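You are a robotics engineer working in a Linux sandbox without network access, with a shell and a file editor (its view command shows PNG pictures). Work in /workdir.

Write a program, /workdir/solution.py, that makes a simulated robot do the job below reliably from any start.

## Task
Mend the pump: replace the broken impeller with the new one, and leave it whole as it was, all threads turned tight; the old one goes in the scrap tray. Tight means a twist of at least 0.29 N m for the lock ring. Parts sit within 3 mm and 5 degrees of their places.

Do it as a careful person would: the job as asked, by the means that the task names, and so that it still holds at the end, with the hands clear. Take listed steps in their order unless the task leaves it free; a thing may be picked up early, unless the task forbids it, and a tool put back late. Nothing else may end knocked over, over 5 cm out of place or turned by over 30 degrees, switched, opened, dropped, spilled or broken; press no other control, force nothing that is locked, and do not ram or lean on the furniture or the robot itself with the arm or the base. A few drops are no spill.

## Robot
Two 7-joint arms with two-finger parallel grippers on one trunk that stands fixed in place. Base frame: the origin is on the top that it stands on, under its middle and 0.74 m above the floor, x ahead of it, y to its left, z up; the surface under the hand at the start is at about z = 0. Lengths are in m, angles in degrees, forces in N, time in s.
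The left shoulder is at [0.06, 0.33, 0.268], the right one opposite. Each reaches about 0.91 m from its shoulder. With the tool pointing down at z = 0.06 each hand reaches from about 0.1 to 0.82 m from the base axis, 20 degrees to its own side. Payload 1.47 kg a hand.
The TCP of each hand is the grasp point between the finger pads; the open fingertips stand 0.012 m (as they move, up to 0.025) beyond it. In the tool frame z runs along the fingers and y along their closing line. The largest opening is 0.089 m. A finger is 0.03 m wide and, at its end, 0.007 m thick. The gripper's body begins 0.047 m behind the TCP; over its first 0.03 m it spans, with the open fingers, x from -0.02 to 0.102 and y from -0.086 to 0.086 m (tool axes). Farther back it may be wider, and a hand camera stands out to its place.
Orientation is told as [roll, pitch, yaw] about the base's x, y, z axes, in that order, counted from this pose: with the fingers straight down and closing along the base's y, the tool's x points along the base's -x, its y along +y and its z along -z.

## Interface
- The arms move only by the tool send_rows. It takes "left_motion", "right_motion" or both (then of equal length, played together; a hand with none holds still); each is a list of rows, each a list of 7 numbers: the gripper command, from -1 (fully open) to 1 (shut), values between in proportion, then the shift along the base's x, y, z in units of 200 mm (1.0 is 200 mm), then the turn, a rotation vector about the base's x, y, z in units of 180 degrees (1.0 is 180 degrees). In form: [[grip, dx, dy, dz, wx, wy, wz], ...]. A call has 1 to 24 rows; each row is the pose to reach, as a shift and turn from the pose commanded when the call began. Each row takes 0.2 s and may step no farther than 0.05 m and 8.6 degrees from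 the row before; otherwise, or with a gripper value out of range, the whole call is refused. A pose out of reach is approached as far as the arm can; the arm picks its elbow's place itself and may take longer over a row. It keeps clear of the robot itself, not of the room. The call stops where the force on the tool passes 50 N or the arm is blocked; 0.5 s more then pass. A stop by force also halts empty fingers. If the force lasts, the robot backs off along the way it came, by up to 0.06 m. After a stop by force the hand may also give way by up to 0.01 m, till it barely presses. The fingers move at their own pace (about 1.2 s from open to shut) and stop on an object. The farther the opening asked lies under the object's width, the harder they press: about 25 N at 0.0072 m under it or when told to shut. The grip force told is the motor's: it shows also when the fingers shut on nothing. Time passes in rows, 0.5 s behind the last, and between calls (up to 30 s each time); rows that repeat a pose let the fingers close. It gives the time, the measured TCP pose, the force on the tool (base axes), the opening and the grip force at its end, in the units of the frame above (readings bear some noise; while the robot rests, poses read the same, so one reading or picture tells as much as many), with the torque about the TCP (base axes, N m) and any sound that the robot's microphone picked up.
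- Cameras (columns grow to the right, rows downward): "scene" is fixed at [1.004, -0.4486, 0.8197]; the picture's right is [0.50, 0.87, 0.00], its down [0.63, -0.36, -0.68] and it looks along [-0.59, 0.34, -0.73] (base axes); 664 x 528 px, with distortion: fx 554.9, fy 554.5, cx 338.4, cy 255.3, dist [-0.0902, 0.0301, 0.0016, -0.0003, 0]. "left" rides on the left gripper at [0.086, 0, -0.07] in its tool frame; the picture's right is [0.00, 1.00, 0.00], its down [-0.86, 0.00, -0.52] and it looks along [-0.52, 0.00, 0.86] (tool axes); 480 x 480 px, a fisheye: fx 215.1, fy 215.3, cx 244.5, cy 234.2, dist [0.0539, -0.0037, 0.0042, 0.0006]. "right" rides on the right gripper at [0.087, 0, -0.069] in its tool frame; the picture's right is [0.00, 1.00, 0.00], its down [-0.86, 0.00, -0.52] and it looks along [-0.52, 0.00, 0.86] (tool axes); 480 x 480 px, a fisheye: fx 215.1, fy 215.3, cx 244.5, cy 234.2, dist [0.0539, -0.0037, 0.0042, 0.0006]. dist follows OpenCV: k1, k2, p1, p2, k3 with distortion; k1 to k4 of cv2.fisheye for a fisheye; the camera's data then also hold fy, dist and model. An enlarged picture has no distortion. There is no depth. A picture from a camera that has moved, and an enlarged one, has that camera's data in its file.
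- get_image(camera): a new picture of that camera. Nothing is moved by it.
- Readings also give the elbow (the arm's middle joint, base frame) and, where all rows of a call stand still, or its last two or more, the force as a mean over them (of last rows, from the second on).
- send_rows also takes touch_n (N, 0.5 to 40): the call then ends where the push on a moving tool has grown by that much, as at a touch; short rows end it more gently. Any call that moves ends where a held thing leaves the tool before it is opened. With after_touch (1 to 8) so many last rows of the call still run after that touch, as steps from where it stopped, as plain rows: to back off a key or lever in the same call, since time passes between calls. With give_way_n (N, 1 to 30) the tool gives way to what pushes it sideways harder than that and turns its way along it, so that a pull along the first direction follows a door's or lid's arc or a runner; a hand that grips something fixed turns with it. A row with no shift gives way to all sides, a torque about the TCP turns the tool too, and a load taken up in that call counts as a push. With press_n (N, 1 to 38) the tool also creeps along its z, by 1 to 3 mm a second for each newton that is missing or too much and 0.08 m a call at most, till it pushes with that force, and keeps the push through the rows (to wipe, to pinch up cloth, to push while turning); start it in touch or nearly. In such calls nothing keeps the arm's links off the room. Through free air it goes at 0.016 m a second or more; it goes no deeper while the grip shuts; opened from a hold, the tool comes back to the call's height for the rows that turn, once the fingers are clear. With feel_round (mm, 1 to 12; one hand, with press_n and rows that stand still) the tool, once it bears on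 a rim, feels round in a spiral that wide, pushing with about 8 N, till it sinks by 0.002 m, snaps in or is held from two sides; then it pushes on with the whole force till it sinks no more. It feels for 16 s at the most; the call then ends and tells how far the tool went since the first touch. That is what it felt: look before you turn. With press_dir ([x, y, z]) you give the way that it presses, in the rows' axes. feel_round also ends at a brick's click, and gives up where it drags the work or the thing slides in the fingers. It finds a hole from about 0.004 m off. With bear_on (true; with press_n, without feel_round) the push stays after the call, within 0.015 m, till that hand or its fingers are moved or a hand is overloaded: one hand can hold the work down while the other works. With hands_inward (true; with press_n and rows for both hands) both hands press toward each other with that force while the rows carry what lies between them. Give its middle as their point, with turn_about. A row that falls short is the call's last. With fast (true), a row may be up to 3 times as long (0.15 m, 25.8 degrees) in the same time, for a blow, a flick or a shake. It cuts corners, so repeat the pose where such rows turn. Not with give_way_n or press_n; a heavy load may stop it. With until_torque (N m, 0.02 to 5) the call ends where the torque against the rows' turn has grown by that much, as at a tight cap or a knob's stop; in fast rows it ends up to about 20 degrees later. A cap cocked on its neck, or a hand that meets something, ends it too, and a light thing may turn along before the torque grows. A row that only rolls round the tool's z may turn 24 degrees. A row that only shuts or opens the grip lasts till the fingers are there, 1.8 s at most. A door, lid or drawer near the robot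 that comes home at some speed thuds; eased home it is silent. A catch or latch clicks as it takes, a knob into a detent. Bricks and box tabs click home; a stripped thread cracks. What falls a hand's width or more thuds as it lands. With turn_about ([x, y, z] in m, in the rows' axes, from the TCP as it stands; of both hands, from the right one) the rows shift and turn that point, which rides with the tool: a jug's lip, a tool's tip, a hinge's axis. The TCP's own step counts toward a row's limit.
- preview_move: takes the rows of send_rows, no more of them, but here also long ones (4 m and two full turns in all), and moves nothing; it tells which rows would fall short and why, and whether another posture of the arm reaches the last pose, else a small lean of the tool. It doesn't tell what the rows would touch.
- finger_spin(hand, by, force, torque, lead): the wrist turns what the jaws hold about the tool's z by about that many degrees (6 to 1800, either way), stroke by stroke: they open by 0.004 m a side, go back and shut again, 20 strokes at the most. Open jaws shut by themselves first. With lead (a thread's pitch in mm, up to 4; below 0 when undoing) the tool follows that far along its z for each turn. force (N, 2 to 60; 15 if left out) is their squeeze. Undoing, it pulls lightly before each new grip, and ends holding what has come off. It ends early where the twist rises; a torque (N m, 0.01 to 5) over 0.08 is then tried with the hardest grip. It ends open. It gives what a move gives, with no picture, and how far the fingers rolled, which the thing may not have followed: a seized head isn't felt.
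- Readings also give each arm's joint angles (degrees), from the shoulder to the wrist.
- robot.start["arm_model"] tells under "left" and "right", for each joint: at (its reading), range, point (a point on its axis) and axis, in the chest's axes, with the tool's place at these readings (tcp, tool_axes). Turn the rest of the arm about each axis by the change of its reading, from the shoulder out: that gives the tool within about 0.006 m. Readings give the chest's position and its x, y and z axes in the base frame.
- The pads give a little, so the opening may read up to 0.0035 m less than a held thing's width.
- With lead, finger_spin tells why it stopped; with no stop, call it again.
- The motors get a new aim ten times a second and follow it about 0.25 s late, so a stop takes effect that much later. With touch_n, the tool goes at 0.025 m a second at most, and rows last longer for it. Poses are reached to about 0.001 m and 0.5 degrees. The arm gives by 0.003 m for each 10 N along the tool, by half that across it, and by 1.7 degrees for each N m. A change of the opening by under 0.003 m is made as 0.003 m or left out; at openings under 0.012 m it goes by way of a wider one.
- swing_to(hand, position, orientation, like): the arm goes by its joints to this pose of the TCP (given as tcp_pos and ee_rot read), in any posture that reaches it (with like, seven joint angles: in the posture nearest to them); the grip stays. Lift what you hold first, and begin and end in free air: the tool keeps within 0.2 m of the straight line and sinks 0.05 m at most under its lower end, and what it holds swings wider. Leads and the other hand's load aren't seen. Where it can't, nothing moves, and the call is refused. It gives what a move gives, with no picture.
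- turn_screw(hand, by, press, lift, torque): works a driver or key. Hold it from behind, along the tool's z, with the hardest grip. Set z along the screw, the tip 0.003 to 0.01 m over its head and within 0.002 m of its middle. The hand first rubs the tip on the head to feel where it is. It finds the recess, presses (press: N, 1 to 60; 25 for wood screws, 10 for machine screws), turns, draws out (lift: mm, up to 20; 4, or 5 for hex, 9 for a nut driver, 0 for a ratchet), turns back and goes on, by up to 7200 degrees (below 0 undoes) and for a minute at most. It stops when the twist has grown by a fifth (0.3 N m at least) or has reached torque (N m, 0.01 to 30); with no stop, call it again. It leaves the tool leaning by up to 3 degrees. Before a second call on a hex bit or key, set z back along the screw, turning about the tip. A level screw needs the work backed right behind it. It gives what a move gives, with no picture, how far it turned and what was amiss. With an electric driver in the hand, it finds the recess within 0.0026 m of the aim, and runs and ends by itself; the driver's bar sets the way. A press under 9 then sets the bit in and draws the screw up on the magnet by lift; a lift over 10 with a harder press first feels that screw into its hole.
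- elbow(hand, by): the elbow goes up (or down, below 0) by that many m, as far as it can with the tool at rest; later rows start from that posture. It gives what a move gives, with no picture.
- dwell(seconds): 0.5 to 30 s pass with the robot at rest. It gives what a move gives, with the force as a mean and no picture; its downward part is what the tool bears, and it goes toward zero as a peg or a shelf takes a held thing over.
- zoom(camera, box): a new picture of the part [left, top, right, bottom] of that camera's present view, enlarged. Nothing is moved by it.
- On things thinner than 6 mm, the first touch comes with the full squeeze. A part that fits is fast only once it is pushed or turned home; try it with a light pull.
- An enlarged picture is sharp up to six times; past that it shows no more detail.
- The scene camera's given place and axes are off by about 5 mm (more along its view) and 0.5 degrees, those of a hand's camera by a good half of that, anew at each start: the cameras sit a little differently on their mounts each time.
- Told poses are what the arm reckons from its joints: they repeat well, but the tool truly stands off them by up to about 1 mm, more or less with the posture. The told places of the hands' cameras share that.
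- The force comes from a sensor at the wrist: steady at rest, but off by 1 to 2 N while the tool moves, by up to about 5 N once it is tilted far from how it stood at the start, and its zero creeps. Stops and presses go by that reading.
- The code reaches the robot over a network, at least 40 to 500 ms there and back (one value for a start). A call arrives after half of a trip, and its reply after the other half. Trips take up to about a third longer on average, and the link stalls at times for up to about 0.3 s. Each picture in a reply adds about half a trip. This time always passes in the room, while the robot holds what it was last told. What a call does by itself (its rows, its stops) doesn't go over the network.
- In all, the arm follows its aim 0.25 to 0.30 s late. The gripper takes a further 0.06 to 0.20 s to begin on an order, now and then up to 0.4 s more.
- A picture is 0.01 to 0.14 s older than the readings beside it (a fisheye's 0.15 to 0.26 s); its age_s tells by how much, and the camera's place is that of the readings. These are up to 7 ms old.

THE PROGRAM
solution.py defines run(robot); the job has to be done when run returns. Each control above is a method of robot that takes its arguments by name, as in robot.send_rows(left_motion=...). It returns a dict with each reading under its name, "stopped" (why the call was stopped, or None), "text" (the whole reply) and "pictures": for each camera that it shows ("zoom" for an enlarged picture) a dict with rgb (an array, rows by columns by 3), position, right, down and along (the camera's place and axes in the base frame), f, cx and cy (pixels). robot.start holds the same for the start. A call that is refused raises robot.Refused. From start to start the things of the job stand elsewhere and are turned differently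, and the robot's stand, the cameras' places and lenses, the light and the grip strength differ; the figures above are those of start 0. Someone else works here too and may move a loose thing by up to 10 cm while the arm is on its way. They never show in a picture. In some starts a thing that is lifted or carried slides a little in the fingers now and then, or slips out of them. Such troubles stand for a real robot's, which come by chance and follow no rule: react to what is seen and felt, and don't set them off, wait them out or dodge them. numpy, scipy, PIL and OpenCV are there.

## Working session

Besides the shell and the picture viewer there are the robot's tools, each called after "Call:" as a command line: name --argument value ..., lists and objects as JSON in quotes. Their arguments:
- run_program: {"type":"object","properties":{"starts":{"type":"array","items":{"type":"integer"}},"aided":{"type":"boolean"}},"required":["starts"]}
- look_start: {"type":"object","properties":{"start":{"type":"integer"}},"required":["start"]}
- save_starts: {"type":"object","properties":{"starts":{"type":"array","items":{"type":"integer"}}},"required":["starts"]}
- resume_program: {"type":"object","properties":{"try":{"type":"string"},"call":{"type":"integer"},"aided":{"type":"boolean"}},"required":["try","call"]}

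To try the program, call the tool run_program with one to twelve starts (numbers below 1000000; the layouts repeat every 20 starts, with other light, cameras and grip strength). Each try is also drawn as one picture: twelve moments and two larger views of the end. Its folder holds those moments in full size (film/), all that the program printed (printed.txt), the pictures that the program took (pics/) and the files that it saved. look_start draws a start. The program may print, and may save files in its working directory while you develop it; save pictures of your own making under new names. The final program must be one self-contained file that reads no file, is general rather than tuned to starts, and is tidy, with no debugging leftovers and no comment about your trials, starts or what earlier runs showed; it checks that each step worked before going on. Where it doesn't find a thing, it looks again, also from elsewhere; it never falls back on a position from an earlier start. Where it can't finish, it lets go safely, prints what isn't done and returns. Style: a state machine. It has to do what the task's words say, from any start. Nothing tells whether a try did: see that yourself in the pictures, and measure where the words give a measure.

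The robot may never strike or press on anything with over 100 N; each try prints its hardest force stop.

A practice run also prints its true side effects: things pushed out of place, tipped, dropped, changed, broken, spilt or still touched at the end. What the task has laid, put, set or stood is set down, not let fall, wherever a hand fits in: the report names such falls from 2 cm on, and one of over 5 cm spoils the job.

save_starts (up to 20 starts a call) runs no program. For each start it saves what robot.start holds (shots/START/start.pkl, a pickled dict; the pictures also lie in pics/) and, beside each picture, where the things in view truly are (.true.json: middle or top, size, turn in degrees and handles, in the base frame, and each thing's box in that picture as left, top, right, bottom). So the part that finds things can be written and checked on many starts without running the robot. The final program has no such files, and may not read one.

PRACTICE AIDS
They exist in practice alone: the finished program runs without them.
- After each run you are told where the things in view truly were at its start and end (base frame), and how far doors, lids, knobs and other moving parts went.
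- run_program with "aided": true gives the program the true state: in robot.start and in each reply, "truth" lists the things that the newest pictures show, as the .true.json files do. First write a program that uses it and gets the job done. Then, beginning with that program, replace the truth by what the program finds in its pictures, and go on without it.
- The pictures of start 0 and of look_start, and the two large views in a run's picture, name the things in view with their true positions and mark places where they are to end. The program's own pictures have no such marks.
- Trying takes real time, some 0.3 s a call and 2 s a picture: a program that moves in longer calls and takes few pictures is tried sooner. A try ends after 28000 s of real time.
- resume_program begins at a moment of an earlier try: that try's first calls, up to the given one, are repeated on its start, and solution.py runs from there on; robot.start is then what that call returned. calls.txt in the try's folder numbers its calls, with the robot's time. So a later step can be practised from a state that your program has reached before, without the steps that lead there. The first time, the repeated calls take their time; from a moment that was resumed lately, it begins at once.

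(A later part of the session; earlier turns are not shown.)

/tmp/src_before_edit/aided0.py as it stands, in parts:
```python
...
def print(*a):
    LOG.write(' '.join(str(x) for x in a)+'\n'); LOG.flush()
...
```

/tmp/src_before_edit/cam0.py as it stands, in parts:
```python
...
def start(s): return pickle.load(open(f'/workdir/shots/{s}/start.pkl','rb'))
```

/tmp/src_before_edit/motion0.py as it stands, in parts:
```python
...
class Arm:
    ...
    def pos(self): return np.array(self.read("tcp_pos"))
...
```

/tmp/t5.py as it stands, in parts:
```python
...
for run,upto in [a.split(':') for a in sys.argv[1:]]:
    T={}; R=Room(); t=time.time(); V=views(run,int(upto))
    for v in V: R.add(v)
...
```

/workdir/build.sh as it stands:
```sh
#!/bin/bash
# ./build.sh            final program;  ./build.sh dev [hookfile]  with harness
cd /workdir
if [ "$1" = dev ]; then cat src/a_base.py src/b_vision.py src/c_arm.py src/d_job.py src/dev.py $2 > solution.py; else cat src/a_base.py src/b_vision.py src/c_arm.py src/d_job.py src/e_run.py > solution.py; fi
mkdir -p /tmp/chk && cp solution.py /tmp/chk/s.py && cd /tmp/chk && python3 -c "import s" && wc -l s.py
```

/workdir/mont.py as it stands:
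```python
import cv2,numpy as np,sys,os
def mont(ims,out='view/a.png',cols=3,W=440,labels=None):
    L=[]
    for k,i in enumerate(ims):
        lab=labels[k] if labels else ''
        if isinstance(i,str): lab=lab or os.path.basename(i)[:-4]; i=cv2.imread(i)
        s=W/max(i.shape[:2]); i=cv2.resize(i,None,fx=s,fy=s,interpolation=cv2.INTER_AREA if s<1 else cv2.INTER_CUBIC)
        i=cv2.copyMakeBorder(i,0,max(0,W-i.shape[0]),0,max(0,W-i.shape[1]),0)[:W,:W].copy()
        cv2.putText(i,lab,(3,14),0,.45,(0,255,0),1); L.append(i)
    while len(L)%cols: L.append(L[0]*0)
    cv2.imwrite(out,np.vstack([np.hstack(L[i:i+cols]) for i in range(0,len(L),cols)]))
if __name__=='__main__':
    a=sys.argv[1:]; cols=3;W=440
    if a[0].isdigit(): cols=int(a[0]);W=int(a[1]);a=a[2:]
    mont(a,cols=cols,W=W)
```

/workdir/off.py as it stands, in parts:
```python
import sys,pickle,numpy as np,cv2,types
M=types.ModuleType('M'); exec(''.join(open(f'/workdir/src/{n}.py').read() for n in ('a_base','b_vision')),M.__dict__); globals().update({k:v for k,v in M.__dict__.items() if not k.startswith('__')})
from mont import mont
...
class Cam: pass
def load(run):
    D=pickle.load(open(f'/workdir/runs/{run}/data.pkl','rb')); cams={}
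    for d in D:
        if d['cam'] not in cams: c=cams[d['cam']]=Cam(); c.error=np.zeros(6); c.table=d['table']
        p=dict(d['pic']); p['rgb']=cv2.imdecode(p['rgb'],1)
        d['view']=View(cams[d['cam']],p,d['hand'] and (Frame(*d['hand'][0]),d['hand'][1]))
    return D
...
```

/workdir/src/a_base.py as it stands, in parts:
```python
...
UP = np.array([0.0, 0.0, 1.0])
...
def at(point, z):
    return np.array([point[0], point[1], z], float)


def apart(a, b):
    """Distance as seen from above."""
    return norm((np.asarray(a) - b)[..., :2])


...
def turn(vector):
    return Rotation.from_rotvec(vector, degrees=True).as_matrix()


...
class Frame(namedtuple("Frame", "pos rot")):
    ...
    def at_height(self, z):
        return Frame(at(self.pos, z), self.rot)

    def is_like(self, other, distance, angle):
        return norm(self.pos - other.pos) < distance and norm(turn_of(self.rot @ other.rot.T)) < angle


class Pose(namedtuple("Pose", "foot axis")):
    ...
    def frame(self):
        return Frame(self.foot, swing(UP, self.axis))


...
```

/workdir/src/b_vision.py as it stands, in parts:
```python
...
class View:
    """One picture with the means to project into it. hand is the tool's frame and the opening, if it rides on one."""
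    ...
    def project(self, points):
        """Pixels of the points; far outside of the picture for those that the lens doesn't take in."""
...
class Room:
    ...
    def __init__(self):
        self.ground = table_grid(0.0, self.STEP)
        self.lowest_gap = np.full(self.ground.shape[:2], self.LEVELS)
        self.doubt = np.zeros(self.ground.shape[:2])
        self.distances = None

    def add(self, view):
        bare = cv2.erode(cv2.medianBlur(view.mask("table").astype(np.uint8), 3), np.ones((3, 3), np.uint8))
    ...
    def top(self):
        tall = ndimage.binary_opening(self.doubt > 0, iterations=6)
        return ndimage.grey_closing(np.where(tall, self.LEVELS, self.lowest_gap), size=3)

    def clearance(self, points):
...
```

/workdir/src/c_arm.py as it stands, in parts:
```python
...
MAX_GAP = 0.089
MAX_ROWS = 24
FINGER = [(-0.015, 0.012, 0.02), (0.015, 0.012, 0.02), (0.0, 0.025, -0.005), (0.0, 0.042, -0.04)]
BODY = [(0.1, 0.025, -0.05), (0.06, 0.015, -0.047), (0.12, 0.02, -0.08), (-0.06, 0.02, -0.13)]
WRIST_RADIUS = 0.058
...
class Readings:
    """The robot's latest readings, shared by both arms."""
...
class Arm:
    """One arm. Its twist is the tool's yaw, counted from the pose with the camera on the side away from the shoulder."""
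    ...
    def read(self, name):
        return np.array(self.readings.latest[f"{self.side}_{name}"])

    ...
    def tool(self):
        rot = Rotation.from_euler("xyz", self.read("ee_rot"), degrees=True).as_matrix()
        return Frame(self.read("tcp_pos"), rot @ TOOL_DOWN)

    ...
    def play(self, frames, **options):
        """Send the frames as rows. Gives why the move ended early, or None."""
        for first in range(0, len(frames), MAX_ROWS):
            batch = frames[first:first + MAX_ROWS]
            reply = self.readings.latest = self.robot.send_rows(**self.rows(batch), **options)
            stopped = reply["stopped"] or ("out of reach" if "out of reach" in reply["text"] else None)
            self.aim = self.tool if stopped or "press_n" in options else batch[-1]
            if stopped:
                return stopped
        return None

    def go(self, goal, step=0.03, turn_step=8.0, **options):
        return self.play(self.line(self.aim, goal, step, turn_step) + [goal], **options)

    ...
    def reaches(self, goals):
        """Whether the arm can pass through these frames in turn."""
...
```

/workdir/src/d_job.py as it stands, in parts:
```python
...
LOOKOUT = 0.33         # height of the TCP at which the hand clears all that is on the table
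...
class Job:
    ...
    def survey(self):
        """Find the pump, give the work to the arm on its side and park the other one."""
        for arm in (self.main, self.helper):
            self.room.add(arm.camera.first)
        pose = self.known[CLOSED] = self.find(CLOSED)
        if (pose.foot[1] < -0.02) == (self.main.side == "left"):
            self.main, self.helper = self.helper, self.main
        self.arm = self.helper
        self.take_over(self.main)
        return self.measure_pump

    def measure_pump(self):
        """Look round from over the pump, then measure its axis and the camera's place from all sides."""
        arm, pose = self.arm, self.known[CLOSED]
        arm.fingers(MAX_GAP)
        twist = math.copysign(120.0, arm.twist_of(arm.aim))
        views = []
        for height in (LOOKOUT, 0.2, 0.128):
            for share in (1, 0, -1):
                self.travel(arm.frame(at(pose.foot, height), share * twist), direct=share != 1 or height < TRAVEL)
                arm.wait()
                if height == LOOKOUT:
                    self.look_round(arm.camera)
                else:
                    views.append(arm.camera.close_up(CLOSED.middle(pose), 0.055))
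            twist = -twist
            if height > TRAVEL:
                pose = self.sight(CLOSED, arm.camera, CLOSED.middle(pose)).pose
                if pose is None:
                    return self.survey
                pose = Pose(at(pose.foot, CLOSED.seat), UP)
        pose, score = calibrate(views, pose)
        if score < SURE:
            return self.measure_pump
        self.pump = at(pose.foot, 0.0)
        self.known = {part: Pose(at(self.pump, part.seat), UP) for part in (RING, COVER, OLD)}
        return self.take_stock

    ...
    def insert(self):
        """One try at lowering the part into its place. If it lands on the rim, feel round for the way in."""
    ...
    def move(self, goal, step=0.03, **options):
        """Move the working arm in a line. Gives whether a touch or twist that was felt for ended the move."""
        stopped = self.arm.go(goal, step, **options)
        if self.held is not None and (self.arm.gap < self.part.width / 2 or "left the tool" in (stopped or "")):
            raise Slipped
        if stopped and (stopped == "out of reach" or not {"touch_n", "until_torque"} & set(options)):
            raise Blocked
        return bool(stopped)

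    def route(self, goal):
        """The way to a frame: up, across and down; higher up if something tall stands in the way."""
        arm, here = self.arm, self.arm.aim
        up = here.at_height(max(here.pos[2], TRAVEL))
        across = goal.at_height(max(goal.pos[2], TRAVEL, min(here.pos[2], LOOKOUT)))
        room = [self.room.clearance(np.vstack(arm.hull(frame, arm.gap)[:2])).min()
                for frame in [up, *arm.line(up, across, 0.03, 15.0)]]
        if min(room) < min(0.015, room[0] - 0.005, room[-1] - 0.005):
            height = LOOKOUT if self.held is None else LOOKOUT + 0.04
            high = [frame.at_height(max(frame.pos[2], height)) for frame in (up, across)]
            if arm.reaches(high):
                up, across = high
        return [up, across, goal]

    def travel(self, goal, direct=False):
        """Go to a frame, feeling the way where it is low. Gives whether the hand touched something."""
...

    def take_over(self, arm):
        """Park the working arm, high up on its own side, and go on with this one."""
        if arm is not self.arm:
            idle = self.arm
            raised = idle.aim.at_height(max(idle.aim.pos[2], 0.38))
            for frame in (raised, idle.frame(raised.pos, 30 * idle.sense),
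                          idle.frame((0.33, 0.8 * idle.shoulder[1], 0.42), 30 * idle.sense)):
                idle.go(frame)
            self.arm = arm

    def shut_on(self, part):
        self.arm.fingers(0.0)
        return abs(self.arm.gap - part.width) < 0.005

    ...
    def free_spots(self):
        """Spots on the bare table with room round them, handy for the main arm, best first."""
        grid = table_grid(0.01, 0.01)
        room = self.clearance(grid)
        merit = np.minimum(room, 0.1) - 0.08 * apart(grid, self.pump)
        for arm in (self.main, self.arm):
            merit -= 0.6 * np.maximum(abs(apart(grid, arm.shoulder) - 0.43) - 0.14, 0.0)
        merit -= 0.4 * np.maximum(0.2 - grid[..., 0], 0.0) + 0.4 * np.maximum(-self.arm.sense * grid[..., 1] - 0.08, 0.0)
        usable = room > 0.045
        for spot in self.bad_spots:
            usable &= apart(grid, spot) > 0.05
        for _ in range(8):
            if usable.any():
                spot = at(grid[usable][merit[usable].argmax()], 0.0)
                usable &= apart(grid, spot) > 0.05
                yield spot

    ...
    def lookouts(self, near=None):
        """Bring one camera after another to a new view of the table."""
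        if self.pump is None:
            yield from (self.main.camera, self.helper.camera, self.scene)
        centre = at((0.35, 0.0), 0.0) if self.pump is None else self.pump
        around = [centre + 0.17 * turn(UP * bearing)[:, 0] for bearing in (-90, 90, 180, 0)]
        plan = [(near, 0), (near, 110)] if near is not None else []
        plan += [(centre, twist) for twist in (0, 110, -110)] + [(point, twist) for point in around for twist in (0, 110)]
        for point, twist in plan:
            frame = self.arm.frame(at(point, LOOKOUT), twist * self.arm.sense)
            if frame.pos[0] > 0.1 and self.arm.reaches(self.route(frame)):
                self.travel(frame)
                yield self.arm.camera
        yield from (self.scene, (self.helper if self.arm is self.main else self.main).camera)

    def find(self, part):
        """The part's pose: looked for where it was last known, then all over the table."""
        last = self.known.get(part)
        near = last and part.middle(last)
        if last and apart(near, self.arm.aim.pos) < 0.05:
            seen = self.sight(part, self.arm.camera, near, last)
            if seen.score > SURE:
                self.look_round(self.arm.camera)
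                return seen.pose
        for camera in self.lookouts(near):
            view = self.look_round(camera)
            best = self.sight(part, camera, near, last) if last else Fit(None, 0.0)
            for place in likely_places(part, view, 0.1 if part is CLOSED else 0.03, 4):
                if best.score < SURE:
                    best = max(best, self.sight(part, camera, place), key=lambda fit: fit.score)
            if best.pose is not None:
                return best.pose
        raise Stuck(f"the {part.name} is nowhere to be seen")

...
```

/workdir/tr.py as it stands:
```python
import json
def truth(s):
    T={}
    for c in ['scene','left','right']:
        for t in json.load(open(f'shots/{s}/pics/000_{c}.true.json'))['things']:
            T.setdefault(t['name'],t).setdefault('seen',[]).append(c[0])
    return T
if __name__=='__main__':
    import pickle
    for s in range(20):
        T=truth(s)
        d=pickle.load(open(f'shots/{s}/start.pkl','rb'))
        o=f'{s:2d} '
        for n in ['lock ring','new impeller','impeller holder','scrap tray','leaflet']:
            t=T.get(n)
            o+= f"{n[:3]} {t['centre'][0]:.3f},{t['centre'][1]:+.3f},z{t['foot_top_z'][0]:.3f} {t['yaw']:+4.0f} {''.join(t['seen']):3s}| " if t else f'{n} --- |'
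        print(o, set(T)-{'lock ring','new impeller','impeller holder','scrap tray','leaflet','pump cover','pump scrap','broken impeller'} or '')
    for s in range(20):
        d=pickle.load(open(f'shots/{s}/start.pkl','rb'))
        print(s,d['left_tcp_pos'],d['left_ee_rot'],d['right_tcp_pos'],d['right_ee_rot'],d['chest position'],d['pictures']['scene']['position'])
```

```bash
cd /workdir && sed -n '/Slipped/,/LOCATE \[3\]/p' runs/024_start18/log.txt | grep -v "foot \[" | cut -c1-220 | head -60; echo; grep -B1 "HIGH ROUTE" runs/024_start14/log.txt runs/024_start12/log.txt runs/024_start5/log.txt | grep -v "^--" | cut -c10-130
```

```text
   EXC Slipped  ['set_down:944', 'travel:1112', 'move:1087']
 237.2 RECOVER [5] left tcp [357.9 -44.4 189.9] tw -0 gap 0.0 held [ 0.7  0.6 47.4] ang -0.3
 239.9 BACK_OFF [5] left tcp [357.9 -44.5 189.9] tw -0 gap 0.0
 241.8 LOCATE [5] left tcp [357.9 -44.4 189.9] tw -0 gap 0.0429
    fit#17 cover left n1 sc 0.00 none truth [0.341, -0.21, 0.023] 0 (0.1s)
    fit#17 cover left n146 sc 0.00 none truth [0.341, -0.21, 0.023] 0 (1.1s)
    fit#18 cover left n1 sc 0.00 none truth [0.341, -0.21, 0.023] 0 (0.1s)
    fit#18 cover left n146 sc 0.00 none truth [0.341, -0.21, 0.023] 0 (1.0s)
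    fit#19 cover left n1 sc 0.88 mid [ 338.9 -209.    24.4] tilt 0.3 ERR [-2.1  1.   1.4] ttilt 0 (0.1s)
 249.8 LOCATE [4] left tcp [357.8 -45.5 329.9] tw -0 gap 0.0429
    fit#20 broken impeller left n1 sc 0.76 mid [273.1 100.7  71.9] tilt 0.2 ERR [-1.9  0.7 -3.1] ttilt 0 (0.1s)
 254.8 GRASP [4] left tcp [274.   99.2 329.9] tw -0 gap 0.0429
    easiest 0 (0.0, np.float64(4.26)) first 4.26 max 6.0
      preview: left hand would fall short: row 5 (row 5: joint 2, 4 at its end (1 is at the shoulder); short by 0.064 m and 0.0 degrees; another posture of
      preview: left hand would fall short: row 5 (row 5: joint 2, 4 at its end (1 is at the shoulder); short by 0.052 m and 0.0 degrees; another posture of
    easiest None False first 7.99 max 8.0
      preview: left hand would fall short: row 5 (row 5: the arm would meet the robot's body; short by 0.091 m and 0.0 degrees; another posture of the arm 
    easiest 4 (0.6, np.float64(4.51)) first 12.41 max 12.4
    easiest 0 (np.float64(0.0), np.float64(0.87)) first 0.87 max 1.2
    choose_grip left (0, 0)
 276.7 LIFT [4] left tcp [273.8 101.1 119.1] tw 0 gap 0.0121
 281.6 INSPECT [4] left tcp [273.2 100.9 190.2] tw 0 gap 0.0121 held [-0.1  0.8 81.7] ang -0.1
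    fit#21 broken impeller left n1 sc 0.84 mid [273.1  99.9 144.7] tilt 0.1 ERR [-0.9 -0.1 -1.3] ttilt 0 (0.1s)
    measure_grip True [ 0.9  0.8 79.9] 0.2
 282.5 SCRAP [4] left tcp [273.2 100.9 190.1] tw 0 gap 0.0121 held [ 0.9  0.8 79.9] ang 0.2
    easiest 0 (0.0, np.float64(3.65)) first 3.65 max 5.4
    fit#22 broken impeller left n1 sc 0.88 mid [276.6 362.7  80.8] tilt 0.3 ERR [-1.4 -0.3 -1.2] ttilt 0 (0.1s)
    measure_grip True [ 0.4  0.4 80. ] 0.1
      ! 297.7 [0.2769, 0.3631, 0.0833] [0.3, -0.4, -0.2] [0.04, 0.03, 0.01] ["stopped in row 7 (left hand): the force on the tool changed by as much as was asked; the commanded pose now lies on the row's line, as far alo
 297.7 LET_GO [4] left tcp [276.9 363.1  83.3] tw -0 gap 0.0121 held [ 0.4  0.4 80. ] ang 0.1
 302.4 LOCATE [4] left tcp [275.9 363.1 190.6] tw -0 gap 0.0308
    fit#23 broken impeller left n1 sc 0.76 mid [276.5 362.5  37. ] tilt 0.2 ERR [-1.5 -0.5 -2. ] ttilt 0 (0.1s)
 303.3 LOCATE [3] left tcp [275.9 363.1 190.3] tw -0 gap 0.0308

start14/log.txt- 292.4 SET_DOWN [5] left tcp [223.9  -3.6 190.4] tw 0 gap 0.0236 held [-0.9  0.9 48.2] ang 0.3
start14/log.txt:    HIGH ROUTE [223.8  -3.2 190. ] [400.2 211.6  48.3]
start14/log.txt-    easiest 3 (0.2, np.float64(0.0)) first 4.26 max 4.3
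start14/log.txt:    HIGH ROUTE [223.8  -3.2 190. ] [400.2 211.6  78.3]
start14/log.txt- 541.6 INSERT [2] left tcp [399.  210.2 189.5] tw 60 gap 0.0232 held [-0.1  0.3 46.3] ang -0.2
start14/log.txt:    HIGH ROUTE [398.7 210.1 190. ] [224.   -0.8 167.4]
start12/log.txt- 188.7 SET_DOWN [6] right tcp [548.1 -72.8 189.8] tw 130 gap 0.0576 held [ 1.  -0.3 23. ] ang -0.3
start12/log.txt:    HIGH ROUTE [548.4 -73.1 190. ] [ 509.  -220.6   23.2]
start12/log.txt-    easiest 0 (0.0, np.float64(0.0)) first 0.0 max 0.9
start12/log.txt:    HIGH ROUTE [548.4 -73.1 190. ] [ 509.  -220.6   53.2]
start5/log.txt- 180.1 SET_DOWN [6] left tcp [276.  101.4 189.9] tw 130 gap 0.0562 held [ 2.2  0.6 24.2] ang 0.1
start5/log.txt:    HIGH ROUTE [276.  101.5 190. ] [409.1 -87.9  24.3]
start5/log.txt-    easiest 0 (0.0, np.float64(0.0)) first 0.0 max 0.5
start5/log.txt:    HIGH ROUTE [276.  101.5 190. ] [409.1 -87.9  54.3]
start5/log.txt- 245.2 SET_DOWN [5] left tcp [276.  102.1 189.9] tw -0 gap 0.0252 held [ 0.4 -0.7 47.6] ang -0.0
start5/log.txt:    HIGH ROUTE [276.8 101.7 190. ] [380.2 538.9  47.8]
start5/log.txt-    easiest 0 (0.0, np.float64(0.0)) first 0.0 max 0.2
start5/log.txt:    HIGH ROUTE [276.8 101.7 190. ] [380.2 538.9  77.8]
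start5/log.txt- 312.9 SCRAP [4] left tcp [275.5 102.2 189.9] tw -30 gap 0.0118 held [ 1.1 -0.7 80.8] ang 0.4
start5/log.txt:    HIGH ROUTE [275.8 101.7 190. ] [276.9 361.8  84.8]
start5/log.txt-    easiest 3 (0.6, np.float64(4.8)) first 6.26 max 7.3
start5/log.txt:    HIGH ROUTE [275.8 101.7 190. ] [276.9 361.8 190. ]
start5/log.txt- 410.7 LOCATE [2] left tcp [275.6  99.5 190.5] tw -0 gap 0.0307
start5/log.txt:    HIGH ROUTE [275.7  99.7 189.6] [381.9 541.4 330. ]
start5/log.txt:    HIGH ROUTE [275.7  99.7 189.6] [381.9 541.4 330. ]
start5/log.txt- 456.0 INSERT [2] left tcp [381.9 541.7 190.1] tw -0 gap 0.0248 held [-1.3 -0.4 46.6] ang -0.5
start5/log.txt:    HIGH ROUTE [382.  541.3 190. ] [276.  100.1 167.7]
start5/log.txt- 532.0 INSERT [1] left tcp [409.7 -87.6 190.5] tw -0 gap 0.0559 held [ 0.3 -1.  23.5] ang 0.0
start5/log.txt:    HIGH ROUTE [410.2 -87.4 190. ] [275.3  99.9 166.6]
```

```bash
cd /workdir && sed -n '/INSERT \[1\]/,/SCREW_ON/p' runs/024_start13/log.txt | cut -c1-170; sed -n '/choose_grip right (-30, -22)/,/INSERT/p' runs/024_start12/log.txt | cut -c1-170; grep -B6 "choose_grip right (-30, -22)" runs/024_start12/log.txt | cut -c1-200
```

```text
 571.6 INSERT [1] left tcp [359.1 -20.  189.8] tw -0 gap 0.0577 held [ 0.2  0.8 24. ] ang 0.0
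        foot [  0.1  -0.3 142.8]
    fit#44 lock ring left n1 sc 0.96 mid [224.7  50.  153. ] tilt 0.2 ERR [-0.3  1.   0. ] ttilt 0 (0.1s)
    measure_grip True [ 0.4  0.4 23.6] -0.1
        foot [  0.2  -0.5 110.7]
        foot [  0.4   0.1 107.4]
        foot [  0.6   0.2 103.2]
        foot [ 0.2 -0.7 99.6]
        foot [ 0.3 -0.7 96.3]
        foot [ 0.2 -0.6 94.7]
      ! 595.7 [0.2242, 0.0502, 0.1182] [0.8, 0.1, 0.0] [0.0, 0.13, -0.02] ["stopped in row 4 (left hand): the force on the tool changed by as much as was asked; the comma
        foot [ 0.2  0.6 85.2]
      ! 600.4 [0.2242, 0.0515, 0.1087] [1.1, -0.5, 0.5] [-0.07, 0.11, -0.03] ['the left tool went since the first touch: [-0.0004, 0.0018, -0.0055]', 'stopped in row 2 (l
   EXC Blocked  ['insert:983', 'move:1089']
 600.4 BACK_OFF [1] left tcp [224.2  51.5 108.7] tw -0 gap 0.0577 held [ 0.4  0.4 23.6] ang -0.1
 603.2 INSPECT [1] left tcp [224.1  51.7 190.1] tw -0 gap 0.0577 held [ 0.4  0.4 23.6] ang -0.1
    fit#45 lock ring left n1 sc 0.96 mid [224.1  50.7 176. ] tilt 0.1 ERR [-0.9  0.7  0. ] ttilt 0 (0.1s)
    measure_grip True [ 0.8  0.6 24. ] -0.2
 604.1 INSERT [1] left tcp [224.1  51.7 190. ] tw -0 gap 0.0577 held [ 0.8  0.6 24. ] ang -0.2
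        foot [  0.6  -0.2 143.2]
    fit#46 lock ring left n1 sc 0.97 mid [224.2  49.9 153.1] tilt 0.3 ERR [-0.8  0.9  0.1] ttilt 0 (0.1s)
    measure_grip True [ 0.6  1.  24.2] -0.3
        foot [  0.4  -0.6 110.9]
        foot [  0.4  -0.9 107.4]
        foot [  0.3  -0.8 102.9]
        foot [ 0.6 -0.2 99.9]
        foot [ 0.5 -0.1 96.4]
        foot [ 0.8 -0.4 94.5]
      ! 625.5 [0.2254, 0.0509, 0.1187] [0.3, 0.6, 0.4] [-0.04, 0.06, -0.02] ["stopped in row 4 (left hand): the force on the tool changed by as much as was asked; the com
        foot [-0.5  0.9 85. ]
      ! 630.4 [0.2238, 0.0518, 0.1092] [1.0, -0.2, 0.4] [-0.09, 0.07, -0.04] ['the left tool went since the first touch: [-0.0014, 0.001, -0.0097]', 'stopped in row 2 (le
   EXC Blocked  ['insert:983', 'move:1089']
 630.4 BACK_OFF [1] left tcp [223.8  51.8 109.2] tw 0 gap 0.0577 held [ 0.6  1.  24.2] ang -0.3
 633.2 INSPECT [1] left tcp [223.4  52.3 190.1] tw 0 gap 0.0571 held [ 0.6  1.  24.2] ang -0.3
    fit#47 lock ring left n1 sc 0.95 mid [223.8  51.2 175. ] tilt 0.4 ERR [-1.2  0.2 -0. ] ttilt 0 (0.1s)
    measure_grip True [ 1.5  0.7 24.8] 0.3
 634.2 INSERT [1] left tcp [223.4  52.5 189.8] tw 0 gap 0.0571 held [ 1.5  0.7 24.8] ang 0.3
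        foot [  0.1  -1.1 142.6]
    fit#48 lock ring left n1 sc 0.95 mid [224.2  49.  153.2] tilt 0.9 ERR [-0.8  1.   0.2] ttilt 1 (0.1s)
    measure_grip True [ 1.5  1.  24.5] 0.3
        foot [  0.5  -0.5 111.2]
        foot [  0.5   0.  106.4]
        foot [ -0.4  -0.4 103.1]
        foot [  0.8  -0.7 100.3]
        foot [-0.1 -0.7 96.7]
        foot [-0.1  0.3 85. ]
      ! 657.4 [0.224, 0.0522, 0.1095] [0.3, 0.3, 0.9] [0.01, 0.0, -0.01] ["stopped in row 11 (left hand): the force on the tool changed by as much as was asked; the comma
 657.4 LET_GO [1] left tcp [224.   52.2 109.5] tw -0 gap 0.0571 held [ 1.5  1.  24.5] ang 0.3
 662.5 LOCATE [1] left tcp [224.7  51.5 190.7] tw -0 gap 0.0756
    fit#49 lock ring left n1 sc 0.98 mid [224.1  50.   94.2] tilt 1.2 ERR [-0.9  0.  -0.8] ttilt 0 (0.1s)
 663.5 SCREW_ON [0] left tcp [224.7  51.6 190.4] tw -0 gap 0.0756
    choose_grip right (-30, -22)
    fit#23 new impeller right n1 sc 0.74 mid [659.2   4.   34.7] tilt 0.7 ERR [-0.8  2.  -0.3] ttilt 0 (0.1s)
    fit#24 new impeller right n1 sc 0.73 mid [659.1   3.5  34.5] tilt 0.8 ERR [-0.9  1.5 -0.5] ttilt 0 (0.1s)
 384.7 LIFT [3] right tcp [659.9   3.6  76.2] tw -30 gap 0.012
 390.4 INSPECT [3] right tcp [659.5   4.3 190. ] tw -30 gap 0.012 held [-29.4  -0.6  70.3] ang -22.1
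    fit#25 new impeller right n1 sc 0.66 mid [658.2   4.9 148.3] tilt 0.8 ERR [-0.8  1.9  0.3] ttilt 0 (0.1s)
    fit#25 new impeller right n25 sc 0.73 mid [658.1   4.9 148. ] tilt 0.8 ERR [-0.9  1.9 -0. ] ttilt 0 (0.3s)
    measure_grip True [-29.7  -1.3  70.3] -22.2
 391.4 SET_DOWN [3] right tcp [659.2   4.2 189.8] tw -30 gap 0.012 held [-29.7  -1.3  70.3] ang -22.2
    easiest 0 (0.0, np.float64(0.0)) first 0.0 max 24.3
    fit#26 new impeller right n1 sc 0.59 mid [ 630.1 -290.3   64.8] tilt 0.8 ERR [-0.9  1.7 -0.2] ttilt 0 (0.1s)
    fit#26 new impeller right n25 sc 0.64 mid [ 628.9 -290.4   62.8] tilt 0.7 ERR [-2.1  1.6 -2.2] ttilt 0 (0.3s)
    measure_grip True [-31.7  -1.1  71.1] -22.7
      ! 407.1 [0.6319, -0.29, 0.076] [0.0, -0.8, 0.6] [0.12, 0.01, 0.03] ["stopped in row 8 (right hand): the force on the tool changed by as much as was asked; the comma
 407.1 LET_GO [3] right tcp [ 631.9 -290.    76. ] tw -0 gap 0.012 held [-31.7  -1.1  71.1] ang -22.7
 412.1 LOCATE [3] right tcp [ 630.8 -290.7  189.9] tw 0 gap 0.0309
    fit#27 new impeller right n1 sc 0.86 mid [ 631.1 -288.4   34.1] tilt 0.8 ERR [-0.9  2.6 -0.9] ttilt 0 (0.1s)
 413.1 GRASP [3] right tcp [ 630.8 -290.6  190. ] tw 0 gap 0.0309
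    easiest 0 (np.float64(0.0), np.float64(0.0)) first 0.0 max 91.5
    choose_grip right (0, 0)
    fit#28 new impeller right n1 sc 0.66 mid [ 630.7 -289.9   34.1] tilt 0.4 ERR [-1.3  1.1 -0.9] ttilt 0 (0.1s)
    fit#29 new impeller right n1 sc 0.68 mid [ 630.7 -290.1   34.1] tilt 0.5 ERR [-1.3  0.9 -0.9] ttilt 0 (0.1s)
 440.1 LIFT [3] right tcp [ 630.5 -290.1   75.6] tw -0 gap 0.012
 445.7 INSPECT [3] right tcp [ 630.5 -290.4  190. ] tw -0 gap 0.012 held [ 1.  -0.1 76. ] ang 0.7
    fit#30 new impeller right n1 sc 0.92 mid [ 630.6 -290.2  148.3] tilt 0.3 ERR [-1.4  0.8 -0.7] ttilt 0 (0.1s)
    measure_grip True [ 0.8 -0.1 76. ] 0.7
 446.7 INSERT [3] right tcp [ 630.5 -290.4  189.8] tw -0 gap 0.012 held [ 0.8 -0.1 76. ] ang 0.7
      preview: right hand would fall short: row 3, 4 (row 3: the arm is stretched; short by 0.04 m and 34.0 degrees; another posture of the arm reaches the
      preview: right hand would fall short: row 4, 5 (row 4: the arm is stretched; short by 0.038 m and 32.0 degrees; another posture of the arm reaches th
      preview: right hand would fall short: row 3, 4 (row 3: the arm is stretched; short by 0.039 m and 26.0 degrees; another posture of the arm reaches th
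      preview: right hand would fall short: row 3, 4 (row 3: the arm is stretched; short by 0.039 m and 17.0 degrees; another posture of the arm reaches th
      preview: right hand would fall short: row 2, 3, 4 (row 2: the arm is stretched; short by 0.083 m and 13.0 degrees; no clear posture reaches the last 
    easiest 11 (np.float64(3.24), np.float64(0.0)) first 0.0 max 93.3
    choose_grip right (-30, -22)
```

```bash
cd /workdir && cat > /tmp/t8.py <<'EOF'
import sys; sys.path.insert(0,'/workdir')
from off import *
import tr
ims=[]
for s in (0,5,7,13):
    S=pickle.load(open(f'shots/{s}/start.pkl','rb')); l=tr.truth(s)['leaflet']
    cam='scene' if s!=13 else 'left'
    c=Cam(); c.error=np.zeros(6); v=View(c,S['pictures'][cam]); im=v.picture['rgb'][...,::-1].copy()
    r=turn(UP*l['yaw']); o=at(l['centre'],0)
    P=[o+r@p for p in ([-.21,-.0965,0],[.21,-.0965,0],[.21,-.0965+.135,.265],[-.21,-.0965+.135,.265],[-.21,-.0965,0])]
    pts=np.vstack([np.linspace(a,b,20) for a,b in zip(P,P[1:])])
    for u in v.project(pts): cv2.circle(im,tuple(u.round().astype(int)),2,(0,0,255),-1)
    ims.append(cv2.resize(im,(560,445))); print(l['size'] if 'size' in l else l)
cv2.imwrite('view/a.png',np.vstack([np.hstack(ims[:2]),np.hstack(ims[2:])]))
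EOF
python3 /tmp/t8.py; grep -B8 -A12 "Blocked" runs/024_start18/log.txt | cut -c1-260
```

```text
[0.42, 0.193, 0.265]
[0.42, 0.193, 0.265]
[0.42, 0.193, 0.265]
[0.42, 0.193, 0.265]
 419.3 INSPECT [2] left tcp [ 341.  -210.5  190.3] tw -0 gap 0.0249 held [-17.8   0.   42.5] ang -22.8
    fit#33 cover left n1 sc 0.85 mid [ 340.3 -210.7  167.1] tilt 0.8 ERR [-0.7 -0.7  0.1] ttilt 0 (0.1s)
    measure_grip True [-17.7   0.4  42.6] -22.7
 420.2 SET_DOWN [2] left tcp [ 341.  -210.5  190.2] tw -0 gap 0.0249 held [-17.7   0.4  42.6] ang -22.7
    HIGH ROUTE [ 341.  -210.8  190. ] [459.8 370.6  46.3]
    easiest 0 (0.0, np.float64(0.0)) first 0.0 max 1.3
    HIGH ROUTE [ 341.  -210.8  190. ] [459.8 370.6  76.3]
      ! 424.2 [0.3303, -0.2151, 0.3315] [-0.1, 3.1, -8.2] [-0.28, 0.03, 0.15] ['stops so far: 1', 'stopped in row 10 (left hand): the arm was blocked (hand on the other arm); the commanded pose is now the measured one']
   EXC Blocked  ['set_down:944', 'travel:1112', 'move:1089']
 424.2 BACK_OFF [2] left tcp [ 330.3 -215.1  331.5] tw 1 gap 0.0249 held [-17.7   0.4  42.6] ang -22.7
 424.2 INSPECT [2] left tcp [ 330.3 -215.1  331.5] tw 1 gap 0.0249 held [-17.7   0.4  42.6] ang -22.7
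    fit#34 cover left n1 sc 0.84 mid [ 328.4 -214.   308.5] tilt 4.4 ERR [-0.6 -1.   0.5] ttilt 4 (0.1s)
    measure_grip True [-18.2   0.2  42.5] -22.8
 425.1 SET_DOWN [2] left tcp [ 330.2 -215.2  331.6] tw 1 gap 0.0249 held [-18.2   0.2  42.5] ang -22.8
    easiest 0 (0.0, np.float64(0.0)) first 0.0 max 0.0
    fit#35 cover left n1 sc 0.88 mid [447.  418.3  53.8] tilt 1.1 ERR [-1.  -0.7  0.8] ttilt 1 (0.1s)
    measure_grip True [-18.7   0.1  42.7] -22.7
      ! 447.8 [0.4478, 0.4184, 0.0467] [1.3, -0.9, 0.6] [0.05, 0.14, 0.09] ['stops so far: 1', "stopped in row 6 (left hand): the force on the tool changed by as much as was asked; the commanded pose now lies on the row's line, as far along as th"]
 447.8 LET_GO [2] left tcp [447.8 418.4  46.7] tw -0 gap 0.0249 held [-18.7   0.1  42.7] ang -22.7
 452.7 LOCATE [2] left tcp [447.7 418.3 190.6] tw -0 gap 0.0429
    fit#36 cover left n1 sc 0.95 mid [446.5 419.   24.2] tilt 0.3 ERR [-1.5 -0.   1.2] ttilt 0 (0.1s)
```

View /workdir/view/a.png

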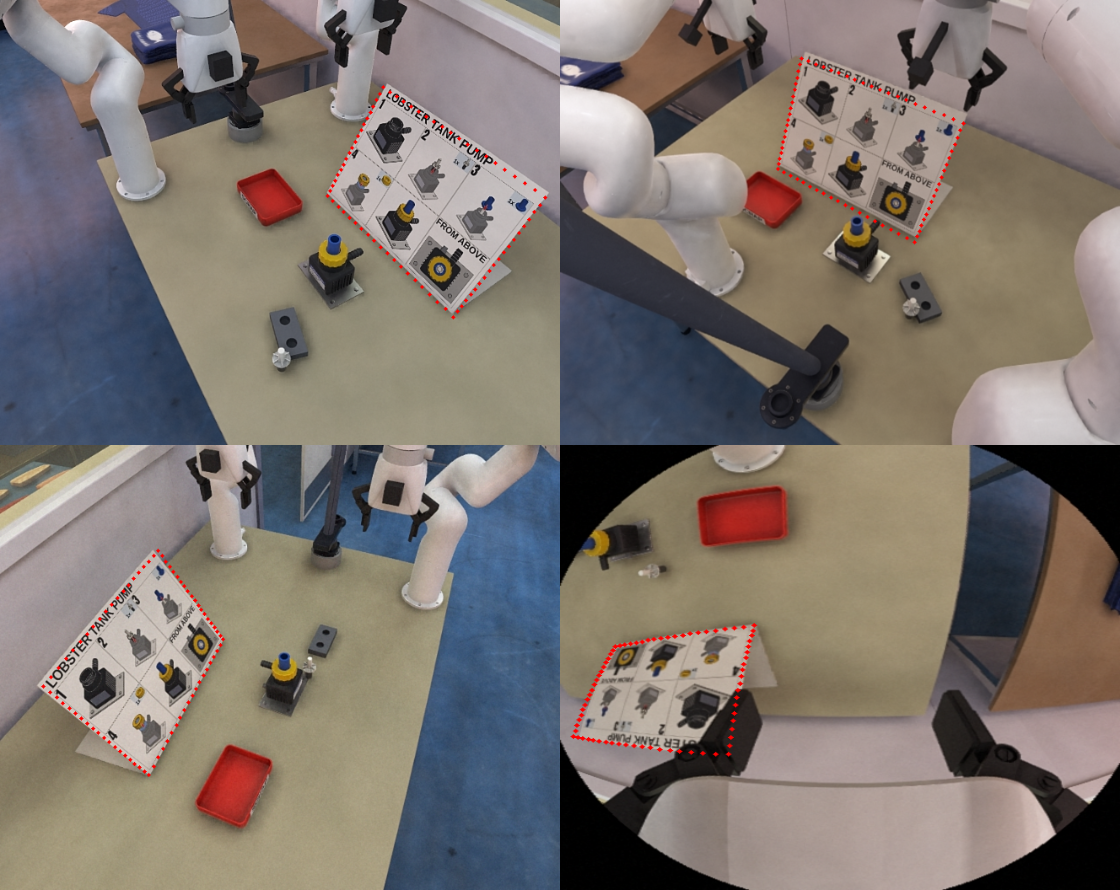

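```bash
cd /workdir && cat src/a_base.py src/b_vision.py src/c_arm.py > solution.py && cat >> solution.py <<'EOF'

def run(robot):
    R=Readings(robot)
    for side in ('left','right'):
        a=Arm(R,side); s=a.sense
        if side=='left': print([j['range'] for j in robot.start['arm_model'][side]] if isinstance(robot.start['arm_model'][side],list) else robot.start['arm_model'][side]['range'])
        for x,y,z,lean in [(.27,.38,.5,0),(.3,.36,.55,0),(.33,.36,.55,0),(.33,.36,.6,0),(.36,.36,.6,-30),(.4,.36,.65,-45),(.4,.36,.7,-70),(.36,.36,.75,-80)]:
            print(side,(x,y,z,lean),a.reaches([a.frame(at([x,y*s],z),0,lean)]))
        a.go(a.frame(at(a.aim.pos,.42),0))
        print(a.go(a.frame((.38,.35*s,.7),0,-70)), a.read('elbow'), a.read('joint angles'))
    robot.get_image(camera='scene'); robot.get_image(camera='left'); robot.get_image(camera='right')
    for side in ('left','right'):
        a=Arm(R,side); s=a.sense
        print(a.go(a.frame((.35,.3*s,.38),0,0)), a.read('elbow'), a.read('joint angles'))
EOF
```

```text
(no output)
```

Call:
run_program --starts '[0,18]' --aided true

```text
start 0: the program ran to its end; ended at 31 s after 25 calls; force stops 0; side effects: none; picture: runs/025_start0/film.png
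truly, at the start (base frame, m): new impeller middle [0.673, -0.264, 0.035], turned -25.0 degrees; pump cover middle [0.55, -0.075, 0.108], turned 0.0 degrees; lock ring middle [0.55, -0.075, 0.089], turned 0.0 degrees; pump scrap top [0.28, -0.075, 0.004], turned 0.0 degrees; leaflet middle [0.534, 0.17, 0.133], turned 4.0 degrees; scrap tray middle [0.28, -0.075, 0.015], turned 0.0 degrees; impeller holder middle [0.623, -0.22, 0.009], turned -15.0 degrees
truly, at the end (base frame, m): new impeller middle [0.673, -0.264, 0.035], turned -25.0 degrees; pump cover middle [0.55, -0.075, 0.108], turned 0.0 degrees; lock ring middle [0.55, -0.075, 0.089], turned 0.0 degrees; pump scrap top [0.28, -0.075, 0.004], turned 0.0 degrees; leaflet middle [0.534, 0.17, 0.133], turned 4.0 degrees; scrap tray middle [0.28, -0.075, 0.015], turned 0.0 degrees
[[-175.0, 175.0], [-116.0, 118.0], [-175.0, 175.0], [-3.0, 181.0], [-175.0, 175.0], [-95.0, 178.0], [-175.0, 175.0]]
left (0.27, 0.38, 0.5, 0) False
left (0.3, 0.36, 0.55, 0) False
left (0.33, 0.36, 0.55, 0) False
left (0.33, 0.36, 0.6, 0) False
left (0.36, 0.36, 0.6, -30) False
left (0.4, 0.36, 0.65, -45) False
left (0.4, 0.36, 0.7, -70) False
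left (0.36, 0.36, 0.75, -80) False
None [-0.1409  0.3772  0.483 ] [ 12.1 -54.   -4.7 115.2 -17.8  49.6  12.5]
right (0.27, 0.38, 0.5, 0) False
right (0.3, 0.36, 0.55, 0) False
right (0.33, 0.36, 0.55, 0) False
right (0.33, 0.36, 0.6, 0) False
right (0.36, 0.36, 0.6, -30) False
right (0.4, 0.36, 0.65, -45) False
right (0.4, 0.36, 0.7, -70) False
right (0.36, 0.36, 0.75, -80) False
None [-0.1432 -0.363   0.483 ] [  8.3 -53.8  -3.7 115.6 -13.5  48.6   9.5]
None [-0.057   0.3811  0.5371] [ 19.7 -35.3  -9.2 122.8  -5.1  92.3   6.2]
None [-0.06   -0.3663  0.5379] [ 14.6 -34.9  -5.6 122.9  -3.3  92.1   4.1]

start 18: the program ran to its end; ended at 26 s after 25 calls; force stops 0; side effects: none; picture: runs/025_start18/film.png
truly, at the start (base frame, m): new impeller middle [0.151, -0.056, 0.035], turned -148.0 degrees; pump cover middle [0.275, 0.1, 0.108], turned -90.0 degrees; lock ring middle [0.275, 0.1, 0.089], turned -90.0 degrees; broken impeller middle [0.275, 0.1, 0.075], turned -90.0 degrees; pump scrap top [0.275, 0.37, 0.004], turned -90.0 degrees; leaflet middle [0.577, 0.07, 0.133], turned -102.0 degrees; impeller holder middle [0.24, -0.09, 0.009], turned -90.0 degrees
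truly, at the end (base frame, m): new impeller middle [0.151, -0.056, 0.035], turned -148.0 degrees; pump cover middle [0.275, 0.1, 0.108], turned -90.0 degrees; lock ring middle [0.275, 0.1, 0.089], turned -90.0 degrees; pump scrap top [0.275, 0.37, 0.004], turned -90.0 degrees; scrap tray middle [0.275, 0.37, 0.015], turned -90.0 degrees; leaflet middle [0.577, 0.07, 0.133], turned -102.0 degrees; impeller holder middle [0.24, -0.09, 0.009], turned -90.0 degrees
[[-175.0, 175.0], [-116.0, 118.0], [-175.0, 175.0], [-3.0, 181.0], [-175.0, 175.0], [-95.0, 178.0], [-175.0, 175.0]]
left (0.27, 0.38, 0.5, 0) True
left (0.3, 0.36, 0.55, 0) True
left (0.33, 0.36, 0.55, 0) True
left (0.33, 0.36, 0.6, 0) True
left (0.36, 0.36, 0.6, -30) True
left (0.4, 0.36, 0.65, -45) True
left (0.4, 0.36, 0.7, -70) True
left (0.36, 0.36, 0.75, -80) True
None [-0.083   0.1681  0.473 ] [-46.1 -56.4  10.3 112.6  44.1  61.  -29.7]
right (0.27, 0.38, 0.5, 0) False
right (0.3, 0.36, 0.55, 0) False
right (0.33, 0.36, 0.55, 0) False
right (0.33, 0.36, 0.6, 0) False
right (0.36, 0.36, 0.6, -30) False
right (0.4, 0.36, 0.65, -45) False
right (0.4, 0.36, 0.7, -70) False
right (0.36, 0.36, 0.75, -80) False
None [-0.1269 -0.4241  0.4801] [ 24.8 -54.8  -8.  114.  -30.9  54.   21.4]
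None [-0.042   0.1891  0.5091] [-45.4 -44.3  30.5 121.9  20.8  97.4 -25.9]
None [-0.048  -0.4159  0.5321] [ 32.1 -37.1 -16.7 122.7 -10.   93.   12.3]
```

```bash
cd /workdir && grep -l "was blocked" runs/02*/log.txt; cat > /tmp/ed.py <<'EOF'
A,B,C,D=[f'/workdir/src/{n}.py' for n in ('a_base','b_vision','c_arm','d_job')]
def sub(path, old, new):
    s=open(path).read(); assert s.count(old)==1, (s.count(old), path, old[:70])
    open(path,'w').write(s.replace(old,new))
def between(path, a, b, new):
    s=open(path).read(); assert s.count(a)==1,(s.count(a),a); i=s.index(a); j=s.index(b,i+1) if b else len(s)
    open(path,'w').write(s[:i]+new+s[j:])
EOF
python3 - <<'EOF'
import sys; sys.path.insert(0,'/tmp')
from ed import *
sub(D,'{"touch_n", "until_torque"} & set(options)','{"touch_n", "until_torque", "feel_round"} & set(options)')
between(D,'    def take_over(self, arm):','    def shut_on(','''    def take_over(self, arm):
        """Go on with this arm, once the other one is parked high up on its own side."""
        idle = self.helper if arm is self.main else self.main
        park = idle.frame((0.46, 1.1 * idle.shoulder[1], 0.72), 0.0, -70.0)
        if not idle.tool.is_like(park, 0.05, 20.0):
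            raised = idle.aim.at_height(max(idle.aim.pos[2], 0.38))
            for frame in (raised, idle.frame(raised.pos), park):
                if idle.go(frame) not in (None, OUT_OF_REACH):
                    raise Blocked
        self.arm = arm

''')
sub(D,'''        self.arm = self.helper
        self.take_over(self.main)
        return self.measure_pump''','''        self.take_over(self.main)
        return self.measure_pump''')
sub(D,'stopped == "out of reach"','stopped == OUT_OF_REACH')
sub(C,'''("out of reach" if "out of reach" in reply["text"] else None)''','''(OUT_OF_REACH if OUT_OF_REACH in reply["text"] else None)''')
sub(C,'MAX_ROWS = 24\n','MAX_ROWS = 24\nOUT_OF_REACH = "out of reach"\n')
between(D,'''        for point, twist in plan:
''','    def find(','''        for arm in (self.main, self.helper):
            self.take_over(arm)
            for point, twist in plan:
                frame = arm.frame(at(point, LOOKOUT), twist * arm.sense)
                if frame.pos[0] > 0.1 and arm.reaches(self.route(frame)):
                    self.travel(frame)
                    yield arm.camera
            yield self.scene

''')
sub(D,'np.minimum(room, 0.1) - 0.08 * apart(grid, self.pump)','np.minimum(room, 0.085) - 0.15 * apart(grid, self.pump)')
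sub(D,'''        self.pump = at(pose.foot, 0.0)
''','''        self.pump = self.room.middle = at(pose.foot, 0.0)
''')
sub(D,'min(room) < min(0.015, room[0] - 0.005, room[-1] - 0.005)','min(room) < min(0.01, room[0] - 0.005, room[-1] - 0.005)')
sub(B,'''        self.distances = None

    def add(''','''        self.middle = None        # the place of the work, which the leaflet faces
        self.distances = None

    def add(''')
sub(B,'''        return ndimage.grey_closing(np.where(tall, self.LEVELS, self.lowest_gap), size=3)
''','''        top = ndimage.grey_closing(np.where(tall, self.LEVELS, self.lowest_gap), size=3)
        return np.minimum(top, self.leaflet_face((top == self.LEVELS) & (self.ground[..., 0] > 0.2)))

    def leaflet_face(self, tall):
        """The levels of the face of the nearest tall thing, the leaflet, which leans back from its foot."""
        edge = self.ground[tall & ~ndimage.binary_erosion(tall)]
        if self.middle is None or not len(edge):
            return self.LEVELS
        distance = apart(edge, self.middle)
        nearest = edge[distance < distance.min() + 0.05, :2].astype(np.float32)
        along, foot = (at(pair, 0.0) for pair in cv2.fitLine(nearest, cv2.DIST_L1, 0, 0.001, 0.01).reshape(2, 2))
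        back = np.cross(along, UP)
        behind = (self.ground - foot) @ back * np.sign((foot - self.middle) @ back) + 0.015
        return np.where((behind > 0) & (apart(self.ground, foot) < 0.42), 2 * behind / self.STEP, self.LEVELS)
''')
EOF
sed -i 's/T={}; R=Room(); t=time.time()/T={}; R=Room(); R.middle=at(tr.truth(int(run.split("start")[1])%20)["lock ring"]["centre"],0); t=time.time()/' /tmp/t5.py
./build.sh dev; python3 /tmp/t5.py 024_start3:60 024_start5:60 024_start12:60 024_start14:60 022_start16:60 022_start9:60 021_start7:60 022_start10:60 024_start18:60 >/dev/null
```

```text
runs/022_start8/log.txt
runs/024_start18/log.txt
1525 s.py
```

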